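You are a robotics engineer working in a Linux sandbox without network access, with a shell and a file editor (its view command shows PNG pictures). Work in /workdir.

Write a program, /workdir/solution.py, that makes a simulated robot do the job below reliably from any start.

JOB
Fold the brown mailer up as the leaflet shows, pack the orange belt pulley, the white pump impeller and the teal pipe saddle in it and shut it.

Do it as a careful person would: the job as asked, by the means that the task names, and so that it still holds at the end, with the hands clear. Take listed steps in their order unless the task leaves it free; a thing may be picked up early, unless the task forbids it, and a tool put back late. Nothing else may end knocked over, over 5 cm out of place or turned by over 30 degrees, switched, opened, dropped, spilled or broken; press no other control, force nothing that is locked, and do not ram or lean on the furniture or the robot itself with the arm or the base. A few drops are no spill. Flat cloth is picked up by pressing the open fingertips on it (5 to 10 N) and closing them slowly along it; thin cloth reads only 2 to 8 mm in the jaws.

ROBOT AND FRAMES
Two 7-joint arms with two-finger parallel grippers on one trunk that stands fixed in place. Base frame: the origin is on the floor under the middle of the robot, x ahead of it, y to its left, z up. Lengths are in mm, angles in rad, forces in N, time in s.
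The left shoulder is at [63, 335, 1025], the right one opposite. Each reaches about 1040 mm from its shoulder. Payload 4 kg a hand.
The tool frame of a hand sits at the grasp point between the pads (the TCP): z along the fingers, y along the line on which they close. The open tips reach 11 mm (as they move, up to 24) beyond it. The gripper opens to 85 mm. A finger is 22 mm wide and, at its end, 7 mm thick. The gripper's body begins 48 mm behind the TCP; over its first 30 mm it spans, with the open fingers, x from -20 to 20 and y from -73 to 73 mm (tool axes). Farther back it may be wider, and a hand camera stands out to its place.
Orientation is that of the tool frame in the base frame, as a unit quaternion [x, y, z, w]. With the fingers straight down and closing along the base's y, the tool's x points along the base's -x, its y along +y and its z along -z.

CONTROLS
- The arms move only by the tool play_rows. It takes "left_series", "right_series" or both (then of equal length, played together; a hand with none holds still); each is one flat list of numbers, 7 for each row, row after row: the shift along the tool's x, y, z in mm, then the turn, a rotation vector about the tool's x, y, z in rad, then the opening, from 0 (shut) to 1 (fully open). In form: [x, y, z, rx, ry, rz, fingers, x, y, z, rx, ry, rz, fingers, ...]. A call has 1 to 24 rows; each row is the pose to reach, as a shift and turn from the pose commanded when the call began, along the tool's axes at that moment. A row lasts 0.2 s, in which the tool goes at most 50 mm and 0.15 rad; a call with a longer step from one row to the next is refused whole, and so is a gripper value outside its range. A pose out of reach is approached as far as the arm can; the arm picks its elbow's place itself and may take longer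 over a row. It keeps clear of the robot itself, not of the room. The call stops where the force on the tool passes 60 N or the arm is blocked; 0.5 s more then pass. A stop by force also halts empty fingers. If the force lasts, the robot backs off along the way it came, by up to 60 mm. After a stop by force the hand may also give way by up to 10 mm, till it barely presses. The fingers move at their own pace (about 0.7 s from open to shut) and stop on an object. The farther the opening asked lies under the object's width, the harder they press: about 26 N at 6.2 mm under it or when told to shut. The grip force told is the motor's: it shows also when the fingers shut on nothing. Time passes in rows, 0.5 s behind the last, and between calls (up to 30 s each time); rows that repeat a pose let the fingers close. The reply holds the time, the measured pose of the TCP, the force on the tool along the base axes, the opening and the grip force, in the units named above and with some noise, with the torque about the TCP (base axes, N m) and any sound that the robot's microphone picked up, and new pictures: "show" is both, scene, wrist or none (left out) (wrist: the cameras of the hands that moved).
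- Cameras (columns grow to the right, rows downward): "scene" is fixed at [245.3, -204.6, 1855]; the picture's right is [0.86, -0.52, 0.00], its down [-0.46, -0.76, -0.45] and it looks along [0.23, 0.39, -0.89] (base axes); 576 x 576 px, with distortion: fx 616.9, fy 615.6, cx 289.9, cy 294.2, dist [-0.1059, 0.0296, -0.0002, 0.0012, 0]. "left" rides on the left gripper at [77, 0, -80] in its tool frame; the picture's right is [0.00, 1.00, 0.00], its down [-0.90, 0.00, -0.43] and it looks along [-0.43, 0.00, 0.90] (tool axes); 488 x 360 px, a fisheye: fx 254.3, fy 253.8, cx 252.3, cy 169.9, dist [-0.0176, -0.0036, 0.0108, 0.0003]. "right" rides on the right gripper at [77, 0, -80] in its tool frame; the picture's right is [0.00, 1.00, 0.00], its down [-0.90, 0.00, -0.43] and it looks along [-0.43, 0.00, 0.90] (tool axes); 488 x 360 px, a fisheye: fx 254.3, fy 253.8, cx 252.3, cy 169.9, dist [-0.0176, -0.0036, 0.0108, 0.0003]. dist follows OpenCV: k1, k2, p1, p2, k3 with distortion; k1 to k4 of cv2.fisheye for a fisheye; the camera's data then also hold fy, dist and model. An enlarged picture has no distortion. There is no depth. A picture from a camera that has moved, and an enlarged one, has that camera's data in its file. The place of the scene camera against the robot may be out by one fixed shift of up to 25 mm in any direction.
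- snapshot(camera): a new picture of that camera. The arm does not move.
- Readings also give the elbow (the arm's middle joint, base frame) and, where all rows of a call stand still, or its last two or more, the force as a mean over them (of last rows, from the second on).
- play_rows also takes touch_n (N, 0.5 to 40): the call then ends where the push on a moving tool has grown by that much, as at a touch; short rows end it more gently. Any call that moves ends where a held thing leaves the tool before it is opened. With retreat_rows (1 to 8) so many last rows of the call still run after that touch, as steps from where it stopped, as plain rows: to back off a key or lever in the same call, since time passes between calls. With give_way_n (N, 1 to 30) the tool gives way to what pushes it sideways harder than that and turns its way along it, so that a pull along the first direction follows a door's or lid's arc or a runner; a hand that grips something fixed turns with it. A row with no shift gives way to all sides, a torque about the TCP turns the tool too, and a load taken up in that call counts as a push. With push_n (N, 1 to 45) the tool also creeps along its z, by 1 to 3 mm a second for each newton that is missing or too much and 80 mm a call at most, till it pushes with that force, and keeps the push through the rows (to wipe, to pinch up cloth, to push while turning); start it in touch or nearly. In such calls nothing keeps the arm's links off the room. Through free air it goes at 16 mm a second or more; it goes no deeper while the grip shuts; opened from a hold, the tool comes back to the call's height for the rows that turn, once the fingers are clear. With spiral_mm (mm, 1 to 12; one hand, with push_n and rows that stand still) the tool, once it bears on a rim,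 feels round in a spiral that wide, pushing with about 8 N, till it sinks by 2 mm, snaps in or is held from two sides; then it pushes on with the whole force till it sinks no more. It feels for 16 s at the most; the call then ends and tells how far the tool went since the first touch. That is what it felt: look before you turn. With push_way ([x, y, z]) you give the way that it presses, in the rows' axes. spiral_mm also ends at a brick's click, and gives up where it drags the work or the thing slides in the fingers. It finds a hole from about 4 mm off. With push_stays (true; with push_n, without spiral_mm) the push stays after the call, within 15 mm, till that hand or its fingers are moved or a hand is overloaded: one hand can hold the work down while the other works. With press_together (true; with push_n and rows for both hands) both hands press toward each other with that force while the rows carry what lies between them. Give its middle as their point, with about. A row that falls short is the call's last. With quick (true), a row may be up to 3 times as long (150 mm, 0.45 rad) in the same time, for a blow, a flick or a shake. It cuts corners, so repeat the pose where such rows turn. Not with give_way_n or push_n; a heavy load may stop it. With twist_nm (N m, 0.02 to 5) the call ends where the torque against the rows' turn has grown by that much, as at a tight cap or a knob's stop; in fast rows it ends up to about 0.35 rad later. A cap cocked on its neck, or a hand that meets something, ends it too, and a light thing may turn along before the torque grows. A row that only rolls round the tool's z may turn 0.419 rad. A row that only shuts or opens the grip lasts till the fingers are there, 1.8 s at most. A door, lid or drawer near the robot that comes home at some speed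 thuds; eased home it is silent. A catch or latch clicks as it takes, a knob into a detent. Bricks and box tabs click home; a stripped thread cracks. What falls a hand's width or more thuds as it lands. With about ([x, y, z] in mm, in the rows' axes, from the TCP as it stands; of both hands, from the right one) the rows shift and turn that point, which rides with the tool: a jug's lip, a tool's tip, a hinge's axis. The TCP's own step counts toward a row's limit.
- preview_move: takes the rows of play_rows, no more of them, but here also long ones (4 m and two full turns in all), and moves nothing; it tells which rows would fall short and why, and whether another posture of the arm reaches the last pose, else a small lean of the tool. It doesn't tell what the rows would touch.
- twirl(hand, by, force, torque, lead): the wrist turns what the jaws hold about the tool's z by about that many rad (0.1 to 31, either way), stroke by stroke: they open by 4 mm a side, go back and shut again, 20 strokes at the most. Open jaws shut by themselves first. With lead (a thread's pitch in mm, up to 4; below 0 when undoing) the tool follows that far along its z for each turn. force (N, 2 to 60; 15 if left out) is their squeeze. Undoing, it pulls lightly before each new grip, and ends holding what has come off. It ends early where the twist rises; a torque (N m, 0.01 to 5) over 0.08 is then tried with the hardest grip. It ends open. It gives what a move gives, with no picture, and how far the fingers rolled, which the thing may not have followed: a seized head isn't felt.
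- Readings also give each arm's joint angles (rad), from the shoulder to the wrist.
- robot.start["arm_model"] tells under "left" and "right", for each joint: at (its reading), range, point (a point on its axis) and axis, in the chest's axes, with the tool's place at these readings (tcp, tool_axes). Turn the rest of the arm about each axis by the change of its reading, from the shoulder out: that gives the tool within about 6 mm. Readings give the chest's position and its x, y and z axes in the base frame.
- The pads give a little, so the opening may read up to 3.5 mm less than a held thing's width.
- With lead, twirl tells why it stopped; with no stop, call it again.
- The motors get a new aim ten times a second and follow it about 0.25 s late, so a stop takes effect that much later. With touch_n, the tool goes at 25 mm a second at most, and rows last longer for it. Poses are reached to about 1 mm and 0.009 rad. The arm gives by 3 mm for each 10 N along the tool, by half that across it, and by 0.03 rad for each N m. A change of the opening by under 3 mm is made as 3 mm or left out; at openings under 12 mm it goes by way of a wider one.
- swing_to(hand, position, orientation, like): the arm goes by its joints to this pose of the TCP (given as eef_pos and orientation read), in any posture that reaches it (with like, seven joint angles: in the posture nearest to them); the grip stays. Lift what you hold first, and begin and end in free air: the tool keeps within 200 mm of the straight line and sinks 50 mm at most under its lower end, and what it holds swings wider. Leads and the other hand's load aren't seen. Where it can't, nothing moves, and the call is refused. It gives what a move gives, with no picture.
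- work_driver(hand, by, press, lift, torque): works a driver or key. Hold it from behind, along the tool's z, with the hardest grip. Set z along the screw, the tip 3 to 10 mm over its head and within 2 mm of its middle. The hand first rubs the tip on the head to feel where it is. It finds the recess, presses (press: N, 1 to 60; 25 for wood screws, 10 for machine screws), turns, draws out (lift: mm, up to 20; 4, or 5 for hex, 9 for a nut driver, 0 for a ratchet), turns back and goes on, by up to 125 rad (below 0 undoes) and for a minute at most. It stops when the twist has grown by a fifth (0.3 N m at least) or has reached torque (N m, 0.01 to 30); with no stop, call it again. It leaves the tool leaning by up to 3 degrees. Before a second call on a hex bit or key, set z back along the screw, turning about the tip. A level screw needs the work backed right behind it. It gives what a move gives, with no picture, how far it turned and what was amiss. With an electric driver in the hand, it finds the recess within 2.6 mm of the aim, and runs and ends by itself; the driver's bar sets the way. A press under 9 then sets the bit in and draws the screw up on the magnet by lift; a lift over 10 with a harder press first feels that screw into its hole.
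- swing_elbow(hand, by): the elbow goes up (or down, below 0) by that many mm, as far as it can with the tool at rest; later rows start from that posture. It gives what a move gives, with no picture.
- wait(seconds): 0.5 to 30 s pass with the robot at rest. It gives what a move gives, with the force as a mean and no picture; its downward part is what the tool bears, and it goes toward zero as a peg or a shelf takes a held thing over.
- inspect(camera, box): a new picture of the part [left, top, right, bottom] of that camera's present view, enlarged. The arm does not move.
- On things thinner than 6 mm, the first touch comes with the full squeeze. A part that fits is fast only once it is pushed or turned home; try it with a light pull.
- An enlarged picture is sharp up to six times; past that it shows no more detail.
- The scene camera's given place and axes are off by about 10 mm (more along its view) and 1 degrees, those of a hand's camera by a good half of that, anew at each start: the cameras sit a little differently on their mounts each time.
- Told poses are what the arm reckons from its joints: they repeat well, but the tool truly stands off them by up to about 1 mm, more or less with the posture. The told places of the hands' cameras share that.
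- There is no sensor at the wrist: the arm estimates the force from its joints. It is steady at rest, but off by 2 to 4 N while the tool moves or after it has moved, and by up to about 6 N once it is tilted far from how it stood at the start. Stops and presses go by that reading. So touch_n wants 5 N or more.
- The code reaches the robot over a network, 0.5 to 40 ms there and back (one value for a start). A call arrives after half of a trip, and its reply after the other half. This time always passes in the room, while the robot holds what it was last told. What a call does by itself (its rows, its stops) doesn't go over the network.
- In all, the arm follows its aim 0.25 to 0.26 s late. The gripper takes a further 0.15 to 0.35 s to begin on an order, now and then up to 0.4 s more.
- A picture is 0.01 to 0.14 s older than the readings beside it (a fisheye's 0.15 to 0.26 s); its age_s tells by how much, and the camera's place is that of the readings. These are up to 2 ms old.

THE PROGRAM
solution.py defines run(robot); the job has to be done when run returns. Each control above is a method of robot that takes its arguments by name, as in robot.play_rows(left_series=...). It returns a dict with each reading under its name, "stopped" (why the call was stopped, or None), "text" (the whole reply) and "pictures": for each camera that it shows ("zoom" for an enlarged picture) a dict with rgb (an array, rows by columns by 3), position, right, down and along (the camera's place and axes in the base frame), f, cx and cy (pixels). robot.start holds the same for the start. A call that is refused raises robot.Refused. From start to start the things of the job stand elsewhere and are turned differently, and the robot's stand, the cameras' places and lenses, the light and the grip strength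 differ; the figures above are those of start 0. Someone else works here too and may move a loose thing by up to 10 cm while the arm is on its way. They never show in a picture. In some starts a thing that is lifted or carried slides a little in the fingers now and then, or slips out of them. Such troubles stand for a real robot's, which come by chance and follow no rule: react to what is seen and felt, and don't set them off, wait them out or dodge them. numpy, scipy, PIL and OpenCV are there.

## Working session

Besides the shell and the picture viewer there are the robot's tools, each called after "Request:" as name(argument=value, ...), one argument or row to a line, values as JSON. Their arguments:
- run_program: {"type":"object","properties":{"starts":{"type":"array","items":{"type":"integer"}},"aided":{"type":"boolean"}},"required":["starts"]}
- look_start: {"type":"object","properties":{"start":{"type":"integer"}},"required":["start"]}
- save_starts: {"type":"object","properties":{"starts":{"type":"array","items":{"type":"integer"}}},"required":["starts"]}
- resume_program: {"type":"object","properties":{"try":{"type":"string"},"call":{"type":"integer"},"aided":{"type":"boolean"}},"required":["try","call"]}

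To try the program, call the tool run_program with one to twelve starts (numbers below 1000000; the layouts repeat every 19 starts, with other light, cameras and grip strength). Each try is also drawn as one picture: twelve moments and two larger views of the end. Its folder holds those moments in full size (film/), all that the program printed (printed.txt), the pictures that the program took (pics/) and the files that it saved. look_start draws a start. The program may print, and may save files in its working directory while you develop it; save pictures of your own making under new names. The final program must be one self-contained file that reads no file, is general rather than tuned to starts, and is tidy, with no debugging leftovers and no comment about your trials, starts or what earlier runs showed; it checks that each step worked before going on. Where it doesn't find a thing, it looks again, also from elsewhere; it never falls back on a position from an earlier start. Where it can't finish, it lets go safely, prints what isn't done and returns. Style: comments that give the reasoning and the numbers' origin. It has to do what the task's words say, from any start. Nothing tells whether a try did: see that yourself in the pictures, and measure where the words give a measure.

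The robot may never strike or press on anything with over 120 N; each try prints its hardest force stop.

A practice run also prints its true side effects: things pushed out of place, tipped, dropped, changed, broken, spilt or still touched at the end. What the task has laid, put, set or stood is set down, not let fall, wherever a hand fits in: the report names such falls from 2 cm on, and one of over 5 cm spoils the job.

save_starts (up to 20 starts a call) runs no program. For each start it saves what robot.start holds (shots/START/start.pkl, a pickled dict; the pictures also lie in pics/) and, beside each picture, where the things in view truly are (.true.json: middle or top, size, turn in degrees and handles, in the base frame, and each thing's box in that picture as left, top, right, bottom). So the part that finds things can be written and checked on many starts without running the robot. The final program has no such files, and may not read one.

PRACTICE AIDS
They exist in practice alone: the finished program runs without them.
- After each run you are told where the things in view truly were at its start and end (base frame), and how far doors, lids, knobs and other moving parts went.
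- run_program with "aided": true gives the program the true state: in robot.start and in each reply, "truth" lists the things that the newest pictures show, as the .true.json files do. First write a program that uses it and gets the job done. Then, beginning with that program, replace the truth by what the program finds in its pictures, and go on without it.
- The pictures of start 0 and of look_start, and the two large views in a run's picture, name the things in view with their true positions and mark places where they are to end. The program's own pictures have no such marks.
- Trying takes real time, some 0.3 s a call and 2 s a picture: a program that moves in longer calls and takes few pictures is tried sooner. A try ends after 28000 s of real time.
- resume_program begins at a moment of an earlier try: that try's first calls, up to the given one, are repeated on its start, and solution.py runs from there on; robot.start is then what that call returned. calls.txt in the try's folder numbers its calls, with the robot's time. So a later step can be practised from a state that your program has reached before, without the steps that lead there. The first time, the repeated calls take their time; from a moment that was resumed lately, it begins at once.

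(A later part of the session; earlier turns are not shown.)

```bash
cd /workdir && cat dev/p0.py; cat dev/drv.py mk2.sh lg.sh
```

```text
# ---- dev: prototype helpers
class Proto:
    def __init__(s,robot,n0=0,gaps=None):
        s.spy=Spy(robot,n0); s.h=Hands(s.spy); s.st=s.spy.st
        for k,g in (gaps or {}).items(): s.h.take_reading(k,g)
        if 'brown mailer' not in s.spy.T: s.spy.snapshot(camera='scene')
        s.see()
    def see(s): s.box=s.spy.mailer(); return s.box
    def att(s,lean,toward,camera,box=None):
        y=(box or s.box).yaw; return attitude(lean,toward+y,camera+y)
    def pose(s,p,lean=0,toward=0,camera=90,gap=0,box=None):
        return Pose((box or s.box).at(*p),s.att(lean,toward,camera,box),gap)
    def shot(s,*cams):
        for c in cams or ('scene',): s.spy.snapshot(camera=c)
def hinged(pose,point,axis,deg):
    R=turn(np.array(axis)*deg*DEG); return Pose(point+R@(pose.tip-point),R@pose.axes,pose.gap)
def wall_axes(box,a,side):
    """fingers along a front wall standing at a degrees, leaning sideways in its plane; camera to the left"""
    d=box.axes@np.array([0,-np.cos(a*DEG),np.sin(a*DEG)]); u=box.axes[:,0]
    z=-(d*np.cos(side*DEG)+u*np.sin(side*DEG)); x=-(u*np.cos(side*DEG)-d*np.sin(side*DEG))
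    return np.array([x,np.cross(z,x),z]).T
def tip_against(point,normal,axes,gap=0):
    """closed fingertip whose foremost corner/edge along normal lies at point"""
    off=sum(axes[:,i]*np.clip(4*(axes[:,i]@normal),-1,1)*w for i,w in ((0,FINGER_X),(1,FINGER_Y)))
    reach=abs(axes[:,0]@normal)*FINGER_X+abs(axes[:,1]@normal)*FINGER_Y
    return Pose(point-off-normal*(reach-off@normal),axes,gap)
def mir(hand,a): return a if hand=='right' else 180-a
def hold_chain(p,hand,gap=85):
    s=SIDE[hand]; hold=p.pose((s*175,18,3),camera=90,gap=gap)
    p.h.fly({hand:hold.back(15)},930); p.h.move(hand,hold.back(-8),step=5); p.st('hold')
def ear(p,hand,wall,top=150,w=4,z=14,r=38):
    h=p.h; s=SIDE[hand]; b=p.see(); name=f'{hand} {wall} ear'; sv=1 if wall=='back' else -1
    A=p.att(55,mir(hand,0),90)
    def at(a):
        m=b.bent({name:a}); n=m.frame(name)[0][:,2]
        return tip_against(m.on(name,s*(EAR_U+r),sv*(FLOOR_V+z),-1.5),n,A)
    out=b.axes[:,0]*s
    a00=b.angles[name]-20; s0=at(a00); h.fly({hand:s0.moved(out*45+UP*15)},830)
    h.move(hand,s0,step=15)
    for a0,a1 in ((a00,100),(100,top)):
        h.move(hand,*[at(a) for a in span(a0,a1,10)],step=10); p.st(name+' %d'%a1)
    h.wait(w)
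    h.move(hand,*[at(a) for a in span(top,65,10)],at(65).moved(out*50+UP*15),step=10); p.st('rel')
def side(p,hand,shots=False,nudge=True):
    h=p.h; s=SIDE[hand]; o=OTHER[hand]; b=p.see()
    grip=p.pose((-s*45,-FLOOR_V,38),18,mir(o,0),mir(o,0),gap=64)
    h.fly({o:grip.back(50)},860); h.move(o,grip,step=15); h.move(o,*[grip.jaws(g) for g in (50,40,30,20,10,0,0,0)]); p.st('pinched')
    grip=grip.jaws(0)
    if nudge:
        T=lambda v,z:p.pose((s*50,v,z),20,mir(hand,0),90)
        h.fly({hand:T(165,175)},1000); h.move(hand,T(110,195),T(40,205),step=20); p.st('nudged'); h.move(hand,T(100,200),T(100,260),step=20); p.st('unnudged')
        h.fly({hand:p.pose((s*262,0,200),20,mir(hand,0),-90)},1000)
    roll=lambda a:hinged(grip,b.at(-s*FLOOR_U,0,1.5),-s*b.axes[:,1],a)
    def P(u,z,lean,gap):
        A=p.att(lean,mir(hand,0),-90); m=b.axes@np.array([-s*np.cos(lean*DEG),0,np.sin(lean*DEG)])
        return Pose(b.at(s*u,0,z)+m*gap/2,A,gap)
    h.go({o:[roll(12)],hand:h.over(hand,P(262,12,55,0),850)},step=40); p.st('lifted')
    h.move(hand,P(212,12,55,0),step=15); p.st('under')
    h.go({o:[roll(6),roll(0).moved(-UP*1)],hand:[P(205,25,55,0),P(190,35,55,0)]},step=8); p.st('down')
    h.move(hand,P(165,42,55,0),P(140,44,55,0),P(124,40,55,0),step=8); p.st('raised')
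    h.move(hand,*[P(124-g*0.3,40,55,g) for g in (10,20,30,40,50,60,64,64)],step=8); p.st('opened')
    h.move(hand,P(91,45,55,64),step=6,loose=True); p.st('up')
    if shots: p.shot(hand)
    h.move(hand,P(91,42,25,60),step=6,loose=True); p.st('25')
    h.move(hand,P(91,38,0,52),step=6,loose=True); p.st('0')
    if shots: p.shot(hand)
    h.move(hand,P(91,30,0,48),*[P(90.5,30,0,g) for g in (42,36,30,30)],step=6,loose=True); p.st('g30')
    h.move(hand,*[P(90,z,0,g) for g,z in ((26,32),(22,33),(18,34),(18,34))],step=6,loose=True); p.st('g18')
    h.move(hand,*[P(90,35,0,g) for g in (14,14,14)],step=6,loose=True); p.st('g14')
    q=P(90,35,0,10).jaws(0); h.move(hand,q,q,q,q,loose=True); p.st('shut')
    if shots: p.shot(hand)
    h.move(hand,q.jaws(30),q.jaws(30),q.jaws(30),q.jaws(30).back(60)); p.st('open')
    h.move(o,grip.jaws(30),grip.jaws(30),grip.jaws(30),grip.jaws(30).back(60)); p.st('free')
def hold_chain2(p,hand,u=192):
    s=SIDE[hand]; hold=p.pose((s*u,0,3),camera=mir(hand,0),gap=60)
    p.h.fly({hand:hold.back(15)},930); p.h.move(hand,hold.back(-8),step=5); p.st('hold')
def overbend(p,wall,top,A,u,w=3,r=52):
    h=p.h; b=p.see(); sv=1 if wall=='back' else -1
    def at(a):
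        m=b.bent({wall:a}); return tip_against(m.on(wall,u,sv*(FLOOR_V+r),-1.5),m.frame(wall)[0][:,2],A)
    a0=b.angles[wall]-14
    h.fly({'right':at(a0).back(70)},900); h.move('right',at(a0),step=15); p.st('pre')
    for a0,a1 in ((a0,90),(90,130),(130,145),(145,top)):
        h.move('right',*[at(a) for a in span(a0,a1,8)],step=10); p.st(wall+'%d'%a1)
    h.wait(w); p.shot()
    h.move('right',*[at(a) for a in span(top,70,8)],at(70).back(70),step=10); p.st('rel')
def park(p,hand,camera=None):
    h=p.h; s=SIDE[hand]; q=h.now[hand+'_joint angles']
    at=p.box.at(s*330,-20,230)
    h.move(hand,Pose(h.aim[hand].tip,h.aim[hand].axes,h.aim[hand].gap).raised(at[2]-60),Pose(at,h.aim[hand].axes,h.aim[hand].gap),step=42)
    h.swing(hand,Pose(at,p.att(0,0,mir(hand,0) if camera is None else camera),0)); log(q,h.now[hand+'_joint angles'])
def ear_pinch(p,o):
    h=p.h; b=p.see(); s=SIDE[o]
    G=lambda z,g:p.pose((s*85.5,1.5,z),12,-90,-90,gap=g)
    h.fly({o:G(110,30)},900); h.move(o,G(26,30),step=15); h.move(o,G(26,0),G(26,0),G(26,0),G(26,0)); p.st('ears pinched'); p.shot(o)
    for z in (18,10,4):
        h.move(o,G(z,0),step=3,loose=True); p.st('drag%d'%z)
    p.shot(o)
    return G(6,0)
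def side2(p,hand,grip):
    h=p.h; s=SIDE[hand]; o=OTHER[hand]; b=p.see()
    roll=lambda a:hinged(grip,b.at(-s*FLOOR_U,0,1.5),-s*b.axes[:,1],a)
    def P(u,z,lean,gap):
        A=p.att(lean,mir(hand,0),-90); A=turn(b.axes[:,0]*10*DEG)@A; m=b.axes@np.array([-s*np.cos(lean*DEG),0,np.sin(lean*DEG)])
        return Pose(b.at(s*u,-3,z)+m*gap/2,A,gap)
    h.go({o:[roll(12)],hand:h.over(hand,P(262,12,55,0),850)},step=40); p.st('lifted')
    h.move(hand,P(212,12,55,0),step=15); p.st('under')
    h.go({o:[roll(6),roll(0).moved(-UP*2)],hand:[P(205,25,55,0),P(190,35,55,0)]},step=8); p.st('down')
    h.move(hand,P(165,42,55,0),P(140,44,55,0),P(124,40,55,0),step=8); p.st('raised')
    k=dict(step=6,loose=True)
    h.move(hand,*[P(124-g*0.3,40,55,g) for g in (10,20,30,40,50,60,64,64)],**k); p.st('opened')
    h.move(hand,P(91,45,55,64),**k); p.st('up')
    h.move(hand,P(91,42,25,60),**k); p.st('25')
    h.move(hand,P(91,38,0,52),**k); p.st('0')
    h.move(hand,P(91,30,0,48),*[P(90.5,30,0,g) for g in (42,36,30,30)],**k); p.st('g30')
    h.move(hand,*[P(90,z,0,g) for g,z in ((26,28),(22,26),(18,24),(18,24))],**k); p.st('g18')
    h.move(hand,*[P(90,22,0,g) for g in (14,14,14)],**k); p.st('g14')
    q=P(90,22,0,10).jaws(0); h.move(hand,q,q,q,q,**k); p.st('shut')
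    p.shot(hand)
    h.move(hand,q.jaws(30),q.jaws(30),q.jaws(30),q.jaws(30).back(80),**k); p.st('open')
    h.move(o,grip.jaws(30),grip.jaws(30),grip.jaws(30),grip.jaws(30).back(90)); p.st('free')
def hold_chain3(p,hand,u=190):
    s=SIDE[hand]; hold=p.pose((s*u,0,3),camera=mir(hand,0),gap=76)
    p.h.fly({hand:hold.back(15)},930); p.h.move(hand,hold.back(-12),step=5); p.st('hold')
def overbend2(p,top,u=0,w=3,r=78):
    h=p.h; b=p.see(); wall='back'
    def at(a):
        A=p.att(np.interp(a,[70,140],[55,0]),42,90)
        m=b.bent({wall:a}); return tip_against(m.on(wall,u,FLOOR_V+r,-1.5),m.frame(wall)[0][:,2],A)
    a0=b.angles[wall]-12
    side=b.axes@[150,0,10]; h.fly({'right':at(a0).moved(side)},900); h.move('right',at(a0),step=25); p.st('pre')
    for a0,a1 in ((a0,90),(90,130),(130,150),(150,top-6),(top-6,top)):
        h.move('right',*[at(a) for a in span(a0,a1,8)],step=10); p.st(wall+'%d'%a1)
    h.wait(w); p.shot()
    h.move('right',*[at(a) for a in span(top,75,8)],at(75).moved(side),step=10); p.st('rel')
def side3(p,hand,grip,shots=False,first=True):
    h=p.h; s=SIDE[hand]; o=OTHER[hand]; b=p.see(); k=dict(loose=True)
    roll=lambda a:hinged(grip,b.at(-s*FLOOR_U,0,1.5),-s*b.axes[:,1],a)
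    def A(lean): return turn(b.axes[:,0]*np.interp(lean,[0,55],[12,0])*DEG)@p.att(lean,mir(hand,0),-90)
    def P(u,z,lean,gap):
        m=b.axes@np.array([-s*np.cos(lean*DEG),0,np.sin(lean*DEG)])
        return Pose(b.at(s*u,0,z)+m*gap/2,A(lean),gap)
    def on(ro,rt,ri,r,lean):
        m=b.bent({f'{hand} outer':ro,f'{hand} top':rt,f'{hand} inner':ri}); n=f'{hand} inner'
        return tip_against(m.on(n,s*(INNER_U+r),0,-1.5),m.frame(n)[0][:,2],A(lean))
    def Q(ro,r,gap,lean,off=2.7):
        return P(FLOOR_U+r*np.cos(ro*DEG)+off*np.sin(ro*DEG),1.5+r*np.sin(ro*DEG)-off*np.cos(ro*DEG),lean,gap)
    if first:
        h.go({o:[roll(12)],hand:h.over(hand,P(262,12,55,0),850)},step=40); p.st('lifted')
        h.move(hand,P(212,12,55,0),step=15); p.st('under')
        h.go({o:[roll(6),roll(0).moved(-UP*1)],hand:[P(210,35,55,0),on(20,12,10,50,55)]},step=8); p.st('down')
        h.move(hand,*[on(*q) for q in ((35,15,12,49,55),(50,19,15,48,55),(70,24,19,46,55),(90,30,24,45,55))],step=12); p.st('up')
        h.move(hand,*[on(*q) for q in ((90,50,40,44,40),(90,65,52,44,25),(90,80,62,44,15))],step=10); p.st('pre')
        h.wait(3)
        h.move(hand,*[on(*q) for q in ((90,65,52,44,25),(90,50,40,44,40),(75,40,35,44,55))],P(130,125,55,0),step=15); p.st('back')
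        h.move(hand,P(185,125,55,0),Q(28,120,64,55),step=20); p.st('away')
    h.move(hand,Q(30,80,70,55),Q(35,52,70,55),step=10,**k); p.st('touch')
    h.move(hand,*[Q(a,50,70,55) for a in (45,55,65)],step=8,**k); p.st('65')
    h.move(hand,*[Q(a,48,70,50) for a in (75,85,91)],step=8,**k); p.st('90')
    if shots: p.shot(hand)
    h.move(hand,Q(91,44,64,25),step=8,**k); p.st('l25')
    h.move(hand,Q(91,38,56,0),step=8,**k); p.st('l0')
    if shots: p.shot(hand)
    h.move(hand,*[Q(90,z,g,0) for g,z in ((50,32),(44,27),(44,27))],step=6,**k); p.st('g44')
    h.move(hand,*[Q(90,z,g,0) for g,z in ((36,25),(30,24),(30,24))],step=6,**k); p.st('g30')
    h.move(hand,*[P(90,z,0,g) for g,z in ((26,24),(22,23),(18,22),(18,22))],step=6,**k); p.st('g18')
    h.move(hand,*[P(90,22,0,g) for g in (14,14,14)],step=6,**k); p.st('g14')
    q=P(90,22,0,10).jaws(0); h.move(hand,q,q,q,q,**k); p.st('shut')
    if shots: p.shot(hand)
    h.move(hand,q.jaws(30),q.jaws(30),q.jaws(30),q.jaws(30).back(80),**k); p.st('open')
    h.move(o,grip.jaws(30),grip.jaws(30),grip.jaws(30),grip.jaws(30).back(60),**k); p.st('free')
def pinch_front(p,o):
    h=p.h; b=p.see(); s=SIDE[o]
    grip=p.pose((s*45,-FLOOR_V,38),18,mir(o,0),mir(o,0),gap=40)
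    h.fly({o:grip.back(50)},860); h.move(o,grip,step=15); h.move(o,*[grip.jaws(g) for g in (30,20,10,0,0,0)]); p.st('pinched')
    return grip.jaws(0)
def press_top(p,hand):
    h=p.h; b=p.see(); s=SIDE[hand]
    A=turn(b.axes[:,0]*12*DEG)@p.att(0,0,-90)
    T=lambda z:Pose(b.at(s*84,-5,z),A,0)
    h.move(hand,T(100),T(100),T(100),T(78),loose=True); h.move(hand,T(62),T(62),step=3,loose=True); p.st('pressed')
    h.move(hand,T(130),loose=True); p.st('off')
def wing(p,hand,top=165,d=38,r=42,give=14):
    h=p.h; s=SIDE[hand]; b=p.see(); name=f'{hand} wing'
    def at(a):
        A=p.att(55,mir(hand,np.interp(a,[0,90,160],[20,0,-15])),-90)
        m=b.bent({name:a,'lid':b.angles['lid']+np.interp(a,[0,30,90,160],[0,10,0,-give])}); n=m.frame(name)[0][:,2]
        return tip_against(m.on(name,s*(WING_U+r),LID_V+d,-1.5),n,A)
    out=b.axes[:,0]*s
    s0=at(-25); h.fly({hand:s0.moved(out*60)},900)
    h.move(hand,s0,step=15)
    for a0,a1 in ((-25,40),(40,100),(100,140),(140,top)):
        h.move(hand,*[at(a) for a in span(a0,a1,10)],step=10); p.st(name+' %d'%a1)
    h.wait(6)
    h.move(hand,*[at(a) for a in span(top,65,10)],at(65).moved(out*50+UP*15),step=10); p.st('rel')
def close(p,hand,u=-30):
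    h=p.h; o=OTHER[hand]; s=SIDE[hand]; b=p.see(); k=dict(loose=True)
    hold=h.aim[o]
    def at(th,ta):
        phi=th+ta; lean=np.interp(phi,[0,168],[0,-25]); A=turn(b.axes[:,0]*-lean*DEG)@p.att(15,mir(hand,0),mir(hand,0))
        m=b.bent({'lid':th+90-b.angles['back'],'tuck':ta}); r=44+6.6*np.clip((90-phi-lean)/15,-1,1)
        return tip_against(m.on('tuck',s*u,TUCK_V+r,-1.5),m.frame('tuck')[0][:,2],A)
    h.fly({hand:at(-12,0)},1010)
    for qs in (((0,0),(12,3),(25,5),(38,5),(50,5),(62,5),(75,5),(88,5)),((88,20),(87,40)),((86,55),(85,65)),((76,66),),((66,72),),((56,82),),((48,95),),((43,108),(43,118)),((50,118),(57,116),(62,114))):
        h.move(hand,*[at(*q) for q in qs],step=8); p.st(str(qs[-1]))
    p.shot(hand)
    h.move(hand,h.aim[hand].moved(b.axes@[0,-15,5]),h.aim[hand].moved(b.axes@[0,-15,70]),step=10,**k); p.st('off')
    def top(th):
        m=b.bent({'lid':th+90-b.angles['back']}); return tip_against(m.on('lid',s*u,LID_V+85,-1.5),m.frame('lid')[0][:,2],p.att(15,mir(hand,0),mir(hand,0)))
    h.move(hand,top(45),step=20)
    for a in (70,80,90,94):
        h.move(hand,top(a),step=6); p.st('top%d'%a)
    h.wait(10)
    h.move(hand,top(90).moved(UP*60),step=8); p.st('rel')
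    h.move(o,hold.back(80)); h.wait(10); p.st('end'); p.shot(hand,'scene')
def hold_side(p,o):
    h=p.h; s=SIDE[o]; p.see()
    hold=p.pose((s*92,0,69),30,mir(o,0),mir(o,180))
    h.fly({o:hold.back(40)},900); h.move(o,hold.moved(UP*6),step=15); h.move(o,hold.moved(-UP*17),step=5); p.st('held')
def tuck_pinch(p,hand,top=125,r=38,u=50):
    h=p.h; s=SIDE[hand]; b=p.see(); k=dict(loose=True)
    def at(a,gap=0,uu=u,lid=0):
        m=b.bent({'tuck':a,'lid':b.angles['lid']+lid}); R,t=m.frame('tuck'); z=-s*b.axes[:,0]; x=-R[:,1]
        return Pose(m.on('tuck',s*uu,TUCK_V+r),np.array([x,np.cross(z,x),z]).T,gap)
    t0=b.angles['tuck']
    h.swing(hand,at(t0,30,190)); p.st('swung')
    h.move(hand,at(t0,30,110),at(t0,30),step=20); p.st('in'); p.shot(hand)
    h.move(hand,*[at(t0,g) for g in (20,10,0,0,0)]); p.st('pinched')
    for a0,a1 in ((t0,40),(40,90),(90,top)):
        h.move(hand,*[at(a) for a in span(a0,a1,7)],step=10,**k); p.st('tuck%d'%a1)
    p.shot('scene'); h.wait(4)
    h.move(hand,*[at(a) for a in span(top,0.55*top,7)],step=10,**k); p.st('back')
    a=0.55*top
    h.move(hand,at(a,24),at(a,24),at(a,24),at(a,24,190),step=25,**k); p.st('out')
def wing2(p,hand,top=153,d=33,r=42,lean=65):
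    h=p.h; s=SIDE[hand]; b=p.see(); name=f'{hand} wing'
    def at(a):
        A=p.att(lean,mir(hand,np.interp(a,[0,90,160],[10,0,-10])),-90)
        m=b.bent({name:a,'lid':b.angles['lid']+np.interp(a,[0,30,90,160],[0,8,0,-4])}); n=m.frame(name)[0][:,2]
        return tip_against(m.on(name,s*(WING_U+r),LID_V+d,-1.5),n,A)
    out=b.axes[:,0]*s
    s0=at(-25); h.swing(hand,s0.moved(out*70+UP*30)); p.st('swung')
    h.move(hand,s0,step=15)
    for a0,a1 in ((-25,40),(40,100),(100,top)):
        h.move(hand,*[at(a) for a in span(a0,a1,10)],step=10); p.st(name+' %d'%a1)
    h.wait(6)
    h.move(hand,*[at(a) for a in span(top,65,10)],at(65).moved(out*90+UP*15),step=10); p.st('rel')
def hold_side2(p,o):
    h=p.h; s=SIDE[o]; p.see()
    hold=p.pose((s*91,-8,69),35,mir(o,-15),mir(o,180))
    h.swing(o,hold.jaws(0).back(110)); h.move(o,hold.moved(UP*8),step=25); h.move(o,hold.moved(-UP*10),step=5); p.st('held')
def leave(p,o):
    p.h.move(o,p.h.aim[o].moved(UP*20),p.h.aim[o].moved(UP*20).back(140),step=30)
def pinch_side(p,o):
    h=p.h; b=p.see(); s=SIDE[o]
    grip=p.pose((s*85,-15,46),25,-90,mir(o,-90)+0,gap=34)
    grip=Pose(grip.tip,p.att(25,-90,-90 if o=='right' else 90),34)
    if o=='left': grip=Pose(grip.tip,p.att(25,-90,-90),34)
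    h.swing(o,grip.back(90)); h.move(o,grip,step=15); h.move(o,*[grip.jaws(g) for g in (20,10,0,0,0)]); p.st('pinched')
    return grip.jaws(0)
def unpinch(p,o,grip):
    g=grip.jaws(30); p.h.move(o,g,g,g,g.back(90),g.back(90).moved(p.box.axes[:,0]*SIDE[o]*120),loose=True); p.st('unpinched')
def hold_top(p,o):
    h=p.h; s=SIDE[o]; p.see()
    hold=p.pose((s*92,0,69),18,mir(o,0),mir(o,0))
    h.swing(o,hold.moved(p.box.axes[:,0]*s*60+UP*60)); h.move(o,hold.moved(UP*8),step=25); h.move(o,hold.moved(-UP*14),step=5); p.st('held')
def close2(p,hand,u=0):
    h=p.h; o=OTHER[hand]; s=SIDE[hand]; b=p.see(); k=dict(loose=True)
    hold=h.aim[o]
    def at(th,ta,r=44):
        phi=th+ta; lean=np.interp(phi,[60,168],[0,-20]); A=turn(b.axes[:,0]*-lean*DEG)@p.att(15,mir(hand,0),mir(hand,0) if hand=='left' else 180-0)
        A=turn(b.axes[:,0]*-lean*DEG)@p.att(15,mir(hand,0),90 if False else mir(hand,0))
        m=b.bent({'lid':th+90-b.angles['back'],'tuck':ta})
        return tip_against(m.on('tuck',s*u,TUCK_V+r,-1.5),m.frame('tuck')[0][:,2],A)
    t0=b.angles['tuck']; th0=b.angles['lid']+b.angles['back']-90
    far=at(th0,t0).moved(UP*70+b.axes[:,0]*s*260); h.move(hand,Pose(far.tip,h.aim[hand].axes,0)); h.swing(hand,far); h.move(hand,at(th0,t0).moved(UP*50),step=40); p.st('swung')
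    for qs in (((th0,t0-8),(th0+8,t0+3),(25,80)),((33,90),),((40,102),),((45,113),),((50,114),),((55,114),),((60,113),),((66,110),)):
        h.move(hand,*[at(*q) for q in qs],step=8); p.st(str(qs[-1]))
    p.shot(hand,'scene')
    h.move(hand,h.aim[hand].moved(b.axes@[0,-22,5]),h.aim[hand].moved(b.axes@[0,-22,80]),step=10,**k); p.st('off')
    def top(th):
        m=b.bent({'lid':th+90-b.angles['back']}); return tip_against(m.on('lid',s*u,LID_V+85,-1.5),m.frame('lid')[0][:,2],p.att(15,mir(hand,0),mir(hand,0)))
    h.move(hand,top(45),step=20)
    for a in (70,80,90,94):
        h.move(hand,top(a),step=6); p.st('top%d'%a)
    h.wait(10)
    h.move(hand,top(90).moved(UP*60),step=8); p.st('rel')
    h.move(o,hold.moved(UP*25),hold.moved(UP*25).back(80)); h.wait(10); p.st('end'); p.shot(hand,'scene')
def close3(p,hand,u=12):
    h=p.h; o=OTHER[hand]; s=SIDE[hand]; b=p.see(); k=dict(loose=True)
    hold=h.aim[o]
    def at(th,ta,r,lean,wider=0):
        A=p.att(lean,-90,mir(hand,0)); m=b.bent({'lid':th+90-b.angles['back'],'tuck':ta})
        B=m.on('tuck',s*u,TUCK_V+r,-1.5); n=m.frame('lid')[0][:,2]; y=b.axes@[0,np.cos(lean*DEG),np.sin(lean*DEG)]
        gap=(m.on('lid',0,TUCK_V,-1.5)-B)@n/(y@n)
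        return Pose(B+y*gap/2,A,gap+wider)
    t0=b.angles['tuck']; th0=b.angles['lid']+b.angles['back']-90
    first=at(th0,t0,45,0,12)
    far=first.moved(UP*70+b.axes[:,0]*s*260); h.move(hand,Pose(far.tip,h.aim[hand].axes,0)); h.swing(hand,far); h.move(hand,first.moved(UP*30),step=40); p.st('swung')
    for qs in (((th0,t0,45,0,12),(th0+3,95,44,0,10),(th0+5,112,42,0,0)),((20,114,42,0),(30,114,42,5)),((40,115,42,10),(50,115,42,15)),((56,115,41,18),),((62,114,38,18),),((68,110,32,15),),((74,104,22,8),),((80,98,12,0),)):
        ps=[at(*q) for q in qs]
        h.move(hand,*ps,step=8,**k); p.st(str(qs[-1])+' gap%.0f'%ps[-1].gap)
        if qs[-1][0] in (50,68): p.shot(hand,'scene')
    def top(th,a,gap):
        m=b.bent({'lid':th+90-b.angles['back']}); return Pose(m.on('lid',s*u,TUCK_V-a,-1.5)-b.axes[:,1]*gap/2,p.att(0,0,mir(hand,0)),gap)
    g=h.aim[hand].gap
    h.move(hand,top(85,50,g),step=6,**k); p.st('85')
    h.move(hand,top(80,50,g).moved(UP*25),step=6,**k); p.st('let')
    h.move(hand,top(75,15,0).moved(UP*10),top(75,15,0).moved(UP*10),step=10,**k); p.st('over')
    for a in (85,90,94):
        h.move(hand,top(a,15,0),step=4); p.st('top%d'%a)
    h.wait(10)
    h.move(hand,top(90,15,0).moved(UP*60),step=8); p.st('rel')
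    h.move(o,hold.moved(UP*25),hold.moved(UP*25).back(80)); h.wait(10); p.st('end'); p.shot(hand,'scene')

# ---- dev driver
import time,traceback,glob,os
PICS=[]
_photo=Job.photo
def photo(self,hand):
    p=_photo(self,hand); PICS.append(dict(shot=p.shot,hand=hand,balls=self.hands.balls(),n=SPY.n,truth={k:v for k,v in SPY.T.items()},seen=set(SPY.seen),mount=self.cameras[hand].mount.copy(),box=self.box and (self.box.origin,self.box.yaw,self.box.angles))); return p
Job.photo=photo
def st(tag):
    if 'brown mailer' in SPY.T: SPY.st(tag)
    else: log('#%d'%SPY.n,tag)
def err(job):
    if 'brown mailer' not in SPY.T or job.box is None: return ''
    m=SPY.mailer(); b=job.box
    return 'err %s %.1f %s'%((m.axes.T@(b.origin-m.origin)).round(1).tolist(),b.yaw-m.yaw,{n:round(b.angles[n]-m.angles[n]) for n in CREASES if abs(b.angles[n]-m.angles[n])>2.5 and n in SPY.seen})
def plain(x):
    if type(x).__name__ in('Pose','Mailer','Camera','Room'): return ('@'+type(x).__name__,{k:plain(v) for k,v in x.__dict__.items()})
    if isinstance(x,dict): return {k:plain(v) for k,v in x.items()}
    if isinstance(x,list): return [plain(v) for v in x]
    return x
def unplain(x):
    if isinstance(x,tuple) and len(x)==2 and isinstance(x[0],str) and x[0][:1]=='@':
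        c=globals()[x[0][1:]]; o=c.__new__(c); o.__dict__.update({k:unplain(v) for k,v in x[1].items()}); return o
    if isinstance(x,dict): return {k:unplain(v) for k,v in x.items()}
    if isinstance(x,list): return [unplain(v) for v in x]
    return x
def drive(robot,stages,resume=None):
    global SPY,JOB
    SPY=Spy(robot); JOB=job=Job(SPY)
    if resume:
        S=unplain(pickle.load(open(glob.glob('/workdir/runs/%s*/state_%d.pkl'%resume)[0],'rb'))); SPY.n=resume[1]; SPY.T={**S.pop('T'),**SPY.T}; job.hands.aim=S.pop('aim'); job.__dict__.update(S)
    try:
        for s in stages:
            s=s if isinstance(s,tuple) else (s,)
            t=time.time(); getattr(job,s[0])(*s[1:]); st('== '+' '.join(map(str,s))+' %.0fs '%(time.time()-t)+err(job))
            pickle.dump(plain({**{k:v for k,v in job.__dict__.items() if k!='hands'},'aim':job.hands.aim,'T':SPY.T}),open('state_%d.pkl'%SPY.n,'wb'))
    except Exception as e:
        st('FAILED'); log(''.join(traceback.format_exc().splitlines(True)[-9:]) if not isinstance(e,Trouble) else repr(e)+' '+' '.join(f.name+':%d'%f.lineno for f in traceback.extract_tb(e.__traceback__)))
    pickle.dump(PICS,open('pics.pkl','wb'))
#!/bin/bash
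# usage: mk2.sh "python list of stages" ["('057_start3',call)"]
(cat src/[a-y]_*.py dev/model.py dev/geo.py dev/aid.py dev/drv.py; echo "def run(robot): drive(robot,$1,${2:-None})") > solution.py; python3 -m py_compile solution.py
#!/bin/bash
# lg.sh [s|a] [grep pattern]: logs of the newest run (all its starts)
n=$(ls runs | tail -1 | cut -d_ -f1); date +%T
for d in runs/${n}_*; do echo "--- $d"
if [ "$1" = s ]; then sed -E 's/ (rfe|rbe|lfe|lbe|ro|lo|rt|lt|ri|li)[=~][0-9]+//g' $d/log.txt; else cat $d/log.txt; fi | grep -E "${2:-.}" | cut -c1-330; head -c 600 $d/printed.txt 2>/dev/null; done
```

```bash
cd /workdir && cat dev/e5.py dev/e7.py; cat dev/pk.py dev/geo.py dev/oldhands.py
```

```text
def run(robot):
    p=Proto(robot); h=p.h; EDGE=316
    for hand,s in SIDE.items(): h.swing(hand,Pose([420,-s*250+100,1000],attitude(0,0,s*60),0))
    p.see()
    cage=lambda u,z,box=None:{hand:p.pose((s*u,124.5,z),camera=90,box=box) for hand,s in SIDE.items()}
    h.fly(cage(138,15),860)
    h.go({k:[v,cage(123.5,-1.5)[k]] for k,v in cage(138,-1.5).items()},step=5); p.st('caged')
    b0=p.box; goal=np.array([EDGE+120-24,160,740.])
    way=[cage(123.5,-1.5,Mailer(b0.origin+(goal-b0.origin)*k,b0.yaw+(-90-b0.yaw)*k)) for k in np.linspace(0,1,11)]
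    h.go({k:[w[k] for w in way] for k in SIDE},step=10); p.st('dragged'); p.see()
    h.go({k:[v,v.moved(UP*60)] for k,v in cage(130,0).items()},step=20)
    hold=p.pose((-30,0,3),camera=90)
    A=wall_axes(p.box,65,12); n=p.box.bent({'front':65}).frame('front')[0][:,2]; d=p.box.axes@np.array([0,-np.cos(65*DEG),np.sin(65*DEG)])
    def lift(a,deep,gap,off=0):
        e=p.box.bent({'front':a}).on('front',35,-120,-1.5)
        return Pose(e-d*deep+n*(gap/2-off),A,gap)
    h.fly({'right':lift(0,13,50,7).back(40),'left':hold.back(10)},830); p.st('ready')
    h.move('left',hold.back(-6),step=5)
    h.move('right',lift(0,13,50,7),lift(0,13,50,0),step=8); p.st('under'); p.shot('scene','right')
    for a0,a1 in ((0,20),(20,45),(45,65)):
        h.move('right',*[lift(a,np.interp(a,[0,65],[13,32]),np.interp(a,[0,65],[50,16])) for a in span(a0,a1,6)],step=8); p.st('lift%d'%a1)
    h.move('right',lift(65,32,0,-1.5),step=3); h.move('right',*[h.aim['right']]*3); p.st('pinch'); p.shot('scene','right')
    h.move('left',h.aim['left'].back(90)); p.st('off')
def run(robot):
    p=Proto(robot,21,{'right':0,'left':0}); h=p.h
    b0=p.box; grip=h.aim['right']; f0=b0.angles['front']
    b=Mailer([360,160,740],-90,b0.angles)
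    R=b.axes@b0.axes.T; grip=Pose(b.origin+R@(grip.tip-b0.origin),R@grip.axes,0)
    hold=p.pose((-35,240,6),25,170,90,box=b)
    h.fly({'left':hold.back(15)},830)
    h.move('right',grip,step=12); p.st('carried')
    h.move('left',hold.moved(-UP*9),step=5); p.st('hold')
    ax=-b.axes[:,0]
    def walk(phi,psi): return hinged(hinged(grip,b.at(0,-FLOOR_V,1.5),ax,psi-phi-f0),b.at(0,FLOOR_V,1.5),ax,phi)
    for a0,a1 in ((0,15),(15,30),(30,60),(60,90),(90,120),(120,139)):
        h.move('right',*[walk(a,f0+0.38*a) for a in span(a0,a1,6)],step=10); p.st('walk%d'%a1)
    p.shot('scene')
    h.wait(15); p.st('w15')
    h.move('right',*[walk(a,f0+0.38*139) for a in span(139,84,6)],step=10); p.st('back84')
    h.move('left',h.aim['left'].back(30),h.aim['left'].back(30).moved([0,200,100])); p.st('off')
    h.move('right',*[walk(a,np.interp(a,[0,84],[85,f0+0.38*139])) for a in span(84,0,6)],step=10); p.st('down')
    h.move('right',h.aim['right'].moved([80,0,0]),step=12); p.st('carried')
    h.move('right',*[hinged(h.aim['right'],b.at(0,-FLOOR_V+80,1.5),ax,a) for a in (-10,-20,-30,-40)],step=12); p.st('relax')
    h.move('right',h.aim['right'].jaws(30),h.aim['right'].jaws(30),h.aim['right'].jaws(30).back(60)); p.st('free')
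    p.shot('scene')
exec(open('dev/load.py').read())
def robot_balls(now):
    B=[]
    for h in SIDE:
        ax=Rotation.from_quat(now[h+'_orientation']).as_matrix(); g=min(85,now[h+'_grip_width'])
        P=Pose(now[h+'_eef_pos']+ax[:,2]*finger_reach(g),ax,g); B.append(hand_balls(P))
        B.append(np.c_[np.linspace(P.back(334).tip,now[h+'_elbow'],6),[70]*6])
    return np.vstack(B)
def overlay(pic,m=None):
    im=(255*(pic.shot['rgb'][...,::-1]/255.)**0.8).astype(np.uint8).copy(); im[pic.clear<0.5,2]=np.minimum(255,im[pic.clear<0.5,2]+60.)
    if m is not None:
        pos,ax=pic.place()
        for n in PANELS:
            o=m.outline(n,1.5); o=np.vstack([np.linspace(a,b,6) for a,b in zip(o,np.roll(o,-1,0))])
            cv2.polylines(im,[np.int32(np.c_[pic.pixels((o-pos)@ax)]*16)],True,(0,255,0),1,cv2.LINE_AA,4)
    return im
def sheet(ims,cols,name='pics/v.png',k=1):
    ims=list(ims); h=max(i.shape[0] for i in ims); w=max(i.shape[1] for i in ims); ims=[cv2.copyMakeBorder(i,0,h-i.shape[0],0,w-i.shape[1],0) for i in ims]
    while len(ims)%cols: ims.append(ims[0]*0)
    o=np.vstack([np.hstack(ims[i:i+cols]) for i in range(0,len(ims),cols)]); cv2.imwrite(name,cv2.resize(o,None,fx=k,fy=k,interpolation=cv2.INTER_AREA))
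def pictures(run):
    D=pickle.load(open(glob.glob(f'runs/{run}*/pics.pkl')[0],'rb')); cams={h:Camera() for h in SIDE}
    P=[Picture(d['shot'],cams[d['hand']],d['balls']) for d in D]
    for p,d in zip(P,D): p.d=d; cams[d['hand']].mount=d['mount']
    return P,cams
src=open('dev/drv.py').read(); exec(src[src.index('def plain'):src.index('def drive')])
def state(run,n=None):
    fs=sorted(glob.glob(f'runs/{run}*/state_{n or "*"}.pkl'),key=lambda f:int(f.split('_')[-1][:-4])); return unplain(pickle.load(open(fs[-1],'rb')))

# ---- dev: collision model
def hand_spheres(P):
    w=P.gap; t=finger_reach(w); S=[]
    def seg(a,b,r,n):
        for k in np.linspace(0,1,n): S.append((*(np.array(a,float)*(1-k)+np.array(b,float)*k),r))
    a=np.arctan2(37,44)-np.arcsin((w/2-5.5)/57.5)
    dy,dz=30.6+31.5*np.cos(a)+4.1*np.sin(a),-83.5+31.5*np.sin(a)-4.1*np.cos(a)
    for s in (1,-1):
        for x in (-7.7,0,7.7): seg((x,s*(w/2+3.3),t-3.3),(x,s*(w/2+3.3),t-37),3.3,8)
        for x in (-7,7):
            seg((x,s*(w/2+7.5),t-44.5),(x,s*(w/2+25.5),t-51),6.5,4)
            seg((x,s*(w/2+25.5),t-51),(x,s*dy,dz),7,7)
        for x in (-13.5,13.5): seg((x,s*(w/2+7.5),t-44.5),(x,s*13.2,-77.5),6,8)
        seg((0,s*dy,dz),(0,s*30,-84),10,4)
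        seg((0,s*15,-63),(0,s*24,-85),16,3)
    seg((0,0,-108),(0,0,-140),38,3); seg((0,0,-170),(0,0,-310),44,6)
    seg((83,0,-92),(83,0,-92),21,1); seg((65,0,-105),(40,0,-115),12,3)
    seg((55,-28,-165),(55,28,-165),23,4); seg((-45,0,-125),(-45,0,-125),20,1)
    S=np.array(S); return S[:,:3]@P.axes.T+P.tcp,S[:,3],S[:,2]>t-38
def hh_dist(A,B):
    a,ra,_=hand_spheres(A); b,rb,_=hand_spheres(B)
    return (np.linalg.norm(a[:,None]-b[None],axis=2)-ra[:,None]-rb[None]).min()
def hm_dist(P,m,skip=(),table=True):
    """least clearance of hand to panels; pads are ignored for panels in skip"""
    c,r,pad=hand_spheres(P); out={}
    for n in PANELS:
        R,t=m.frame(n); l=(c-t)@R; poly=np.array(PANELS[n][3],np.float32)
        d2=np.array([max(0,-cv2.pointPolygonTest(poly,(float(x),float(y)),True)) for x,y in l[:,:2]])
        d=np.hypot(d2,np.maximum(0,np.abs(l[:,2])-1.5))-r
        if n in skip: d=d[~pad]
        out[n]=d.min()
    out['table']=(c[:,2]-r-m.origin[2])[~pad].min()
    return out
def worst(d,n=2): return ' '.join('%s %.0f'%(k,v) for k,v in sorted(d.items(),key=lambda x:x[1])[:n])
def draw(m,poses,size=420,az=-60,el=25,scale=1.0,centre=(0,20,90)):
    view=m.axes@np.array([np.cos(el*DEG)*np.cos(az*DEG),np.cos(el*DEG)*np.sin(az*DEG),np.sin(el*DEG)])
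    ex=unit(np.cross(UP,view)); ey=np.cross(view,ex); c0=m.at(*centre)
    pr=lambda P:np.stack([(P-c0)@ex*scale+size/2,size/2-(P-c0)@ey*scale],-1)
    im=np.full((size,size,3),235,np.uint8); zb=np.full((size,size),-1e9); yy,xx=np.mgrid[:size,:size]
    X=(xx-size/2)/scale; Y=(size/2-yy)/scale
    for n in PANELS:
        o=m.outline(n); nn=m.frame(n)[0][:,2]; k=np.zeros((size,size),np.uint8); q=pr(o).round().astype(np.int32)
        cv2.fillPoly(k,[q],1); cv2.polylines(k,[q],True,2)
        den=nn@view; den=den if abs(den)>0.02 else 0.02
        z=np.clip(((o[0]-c0)@nn-X*(ex@nn)-Y*(ey@nn))/den,((o-c0)@view).min(),((o-c0)@view).max()); ok=(k>0)&(z>zb); zb[ok]=z[ok]
        im[ok]=np.array([110,160,210])*(0.6+0.4*abs(nn@unit([0.3,-0.4,0.8]))); im[ok&(k==2)]=(20,40,80)
    for P,col in zip(poses,((200,120,60),(60,160,60))):
        c,r,pad=hand_spheres(P)
        for ci,ri in zip(c,r):
            d=ri*ri-(X-(ci-c0)@ex)**2-(Y-(ci-c0)@ey)**2; z=np.sqrt(np.maximum(d,0)); ok=(d>0)&(z+(ci-c0)@view>zb)
            zb[ok]=(z+(ci-c0)@view)[ok]; im[ok]=np.array(col)*(0.5+0.5*z[ok]/ri)[:,None]
    return im
def forward(c,q):
    R,t,points=np.eye(3),np.zeros(3),[]
    for point,axis,angle in zip(c.points,c.axes,q-c.zero):
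        points.append(R@point+t); R=R@turn(axis*angle); t=points[-1]-R@point
    return R@c.tcp+t,R@c.tool,np.array(points)

class Hands(Hands):
    @staticmethod
    def lean_and_camera(hand, axes):
        """Undo attitude(). The last joint's stop lies where the camera faces the arm's own
        outer side and the robot, so the camera's heading is counted from there."""
        tilt = np.cross(UP, -axes[:, 2])
        lean = tilt * np.arctan2(np.linalg.norm(tilt), -axes[2, 2]) / max(np.linalg.norm(tilt), 1e-9)
        x = turn(-lean) @ axes[:, 0]
        camera = np.arctan2(x[1], x[0]) / DEG
        return lean, SIDE[hand] * ((SIDE[hand] * camera + 135) % 360 - 135)

    def flight(self, hand, start, goal):
        """Poses on the straight line from start to goal that turn the wrist the way round it can."""
        (lean0, camera0), (lean1, camera1) = (self.lean_and_camera(hand, p.axes) for p in (start, goal))
        rows = max(np.linalg.norm(goal.tip - start.tip) / 40,
                   (np.linalg.norm(lean1 - lean0) + abs(camera1 - camera0) * DEG) / 0.13, 1)
        return [Pose(start.tip + (goal.tip - start.tip) * k,
                     turn(lean0 + (lean1 - lean0) * k) @ attitude(0, 0, camera0 + (camera1 - camera0) * k),
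                     start.gap + (goal.gap - start.gap) * k)
                for k in np.linspace(0, 1, int(np.ceil(rows)) + 1)]

    def over(self, hand, goal, height):
        """Up to a height, across, and down to the goal."""
        return self.flight(hand, self.aim[hand].raised(height), goal.raised(height)) + [goal]

    def fly(self, goals, height):
        self.go({hand: self.over(hand, goal, height) for hand, goal in goals.items()}, step=42.0)
```

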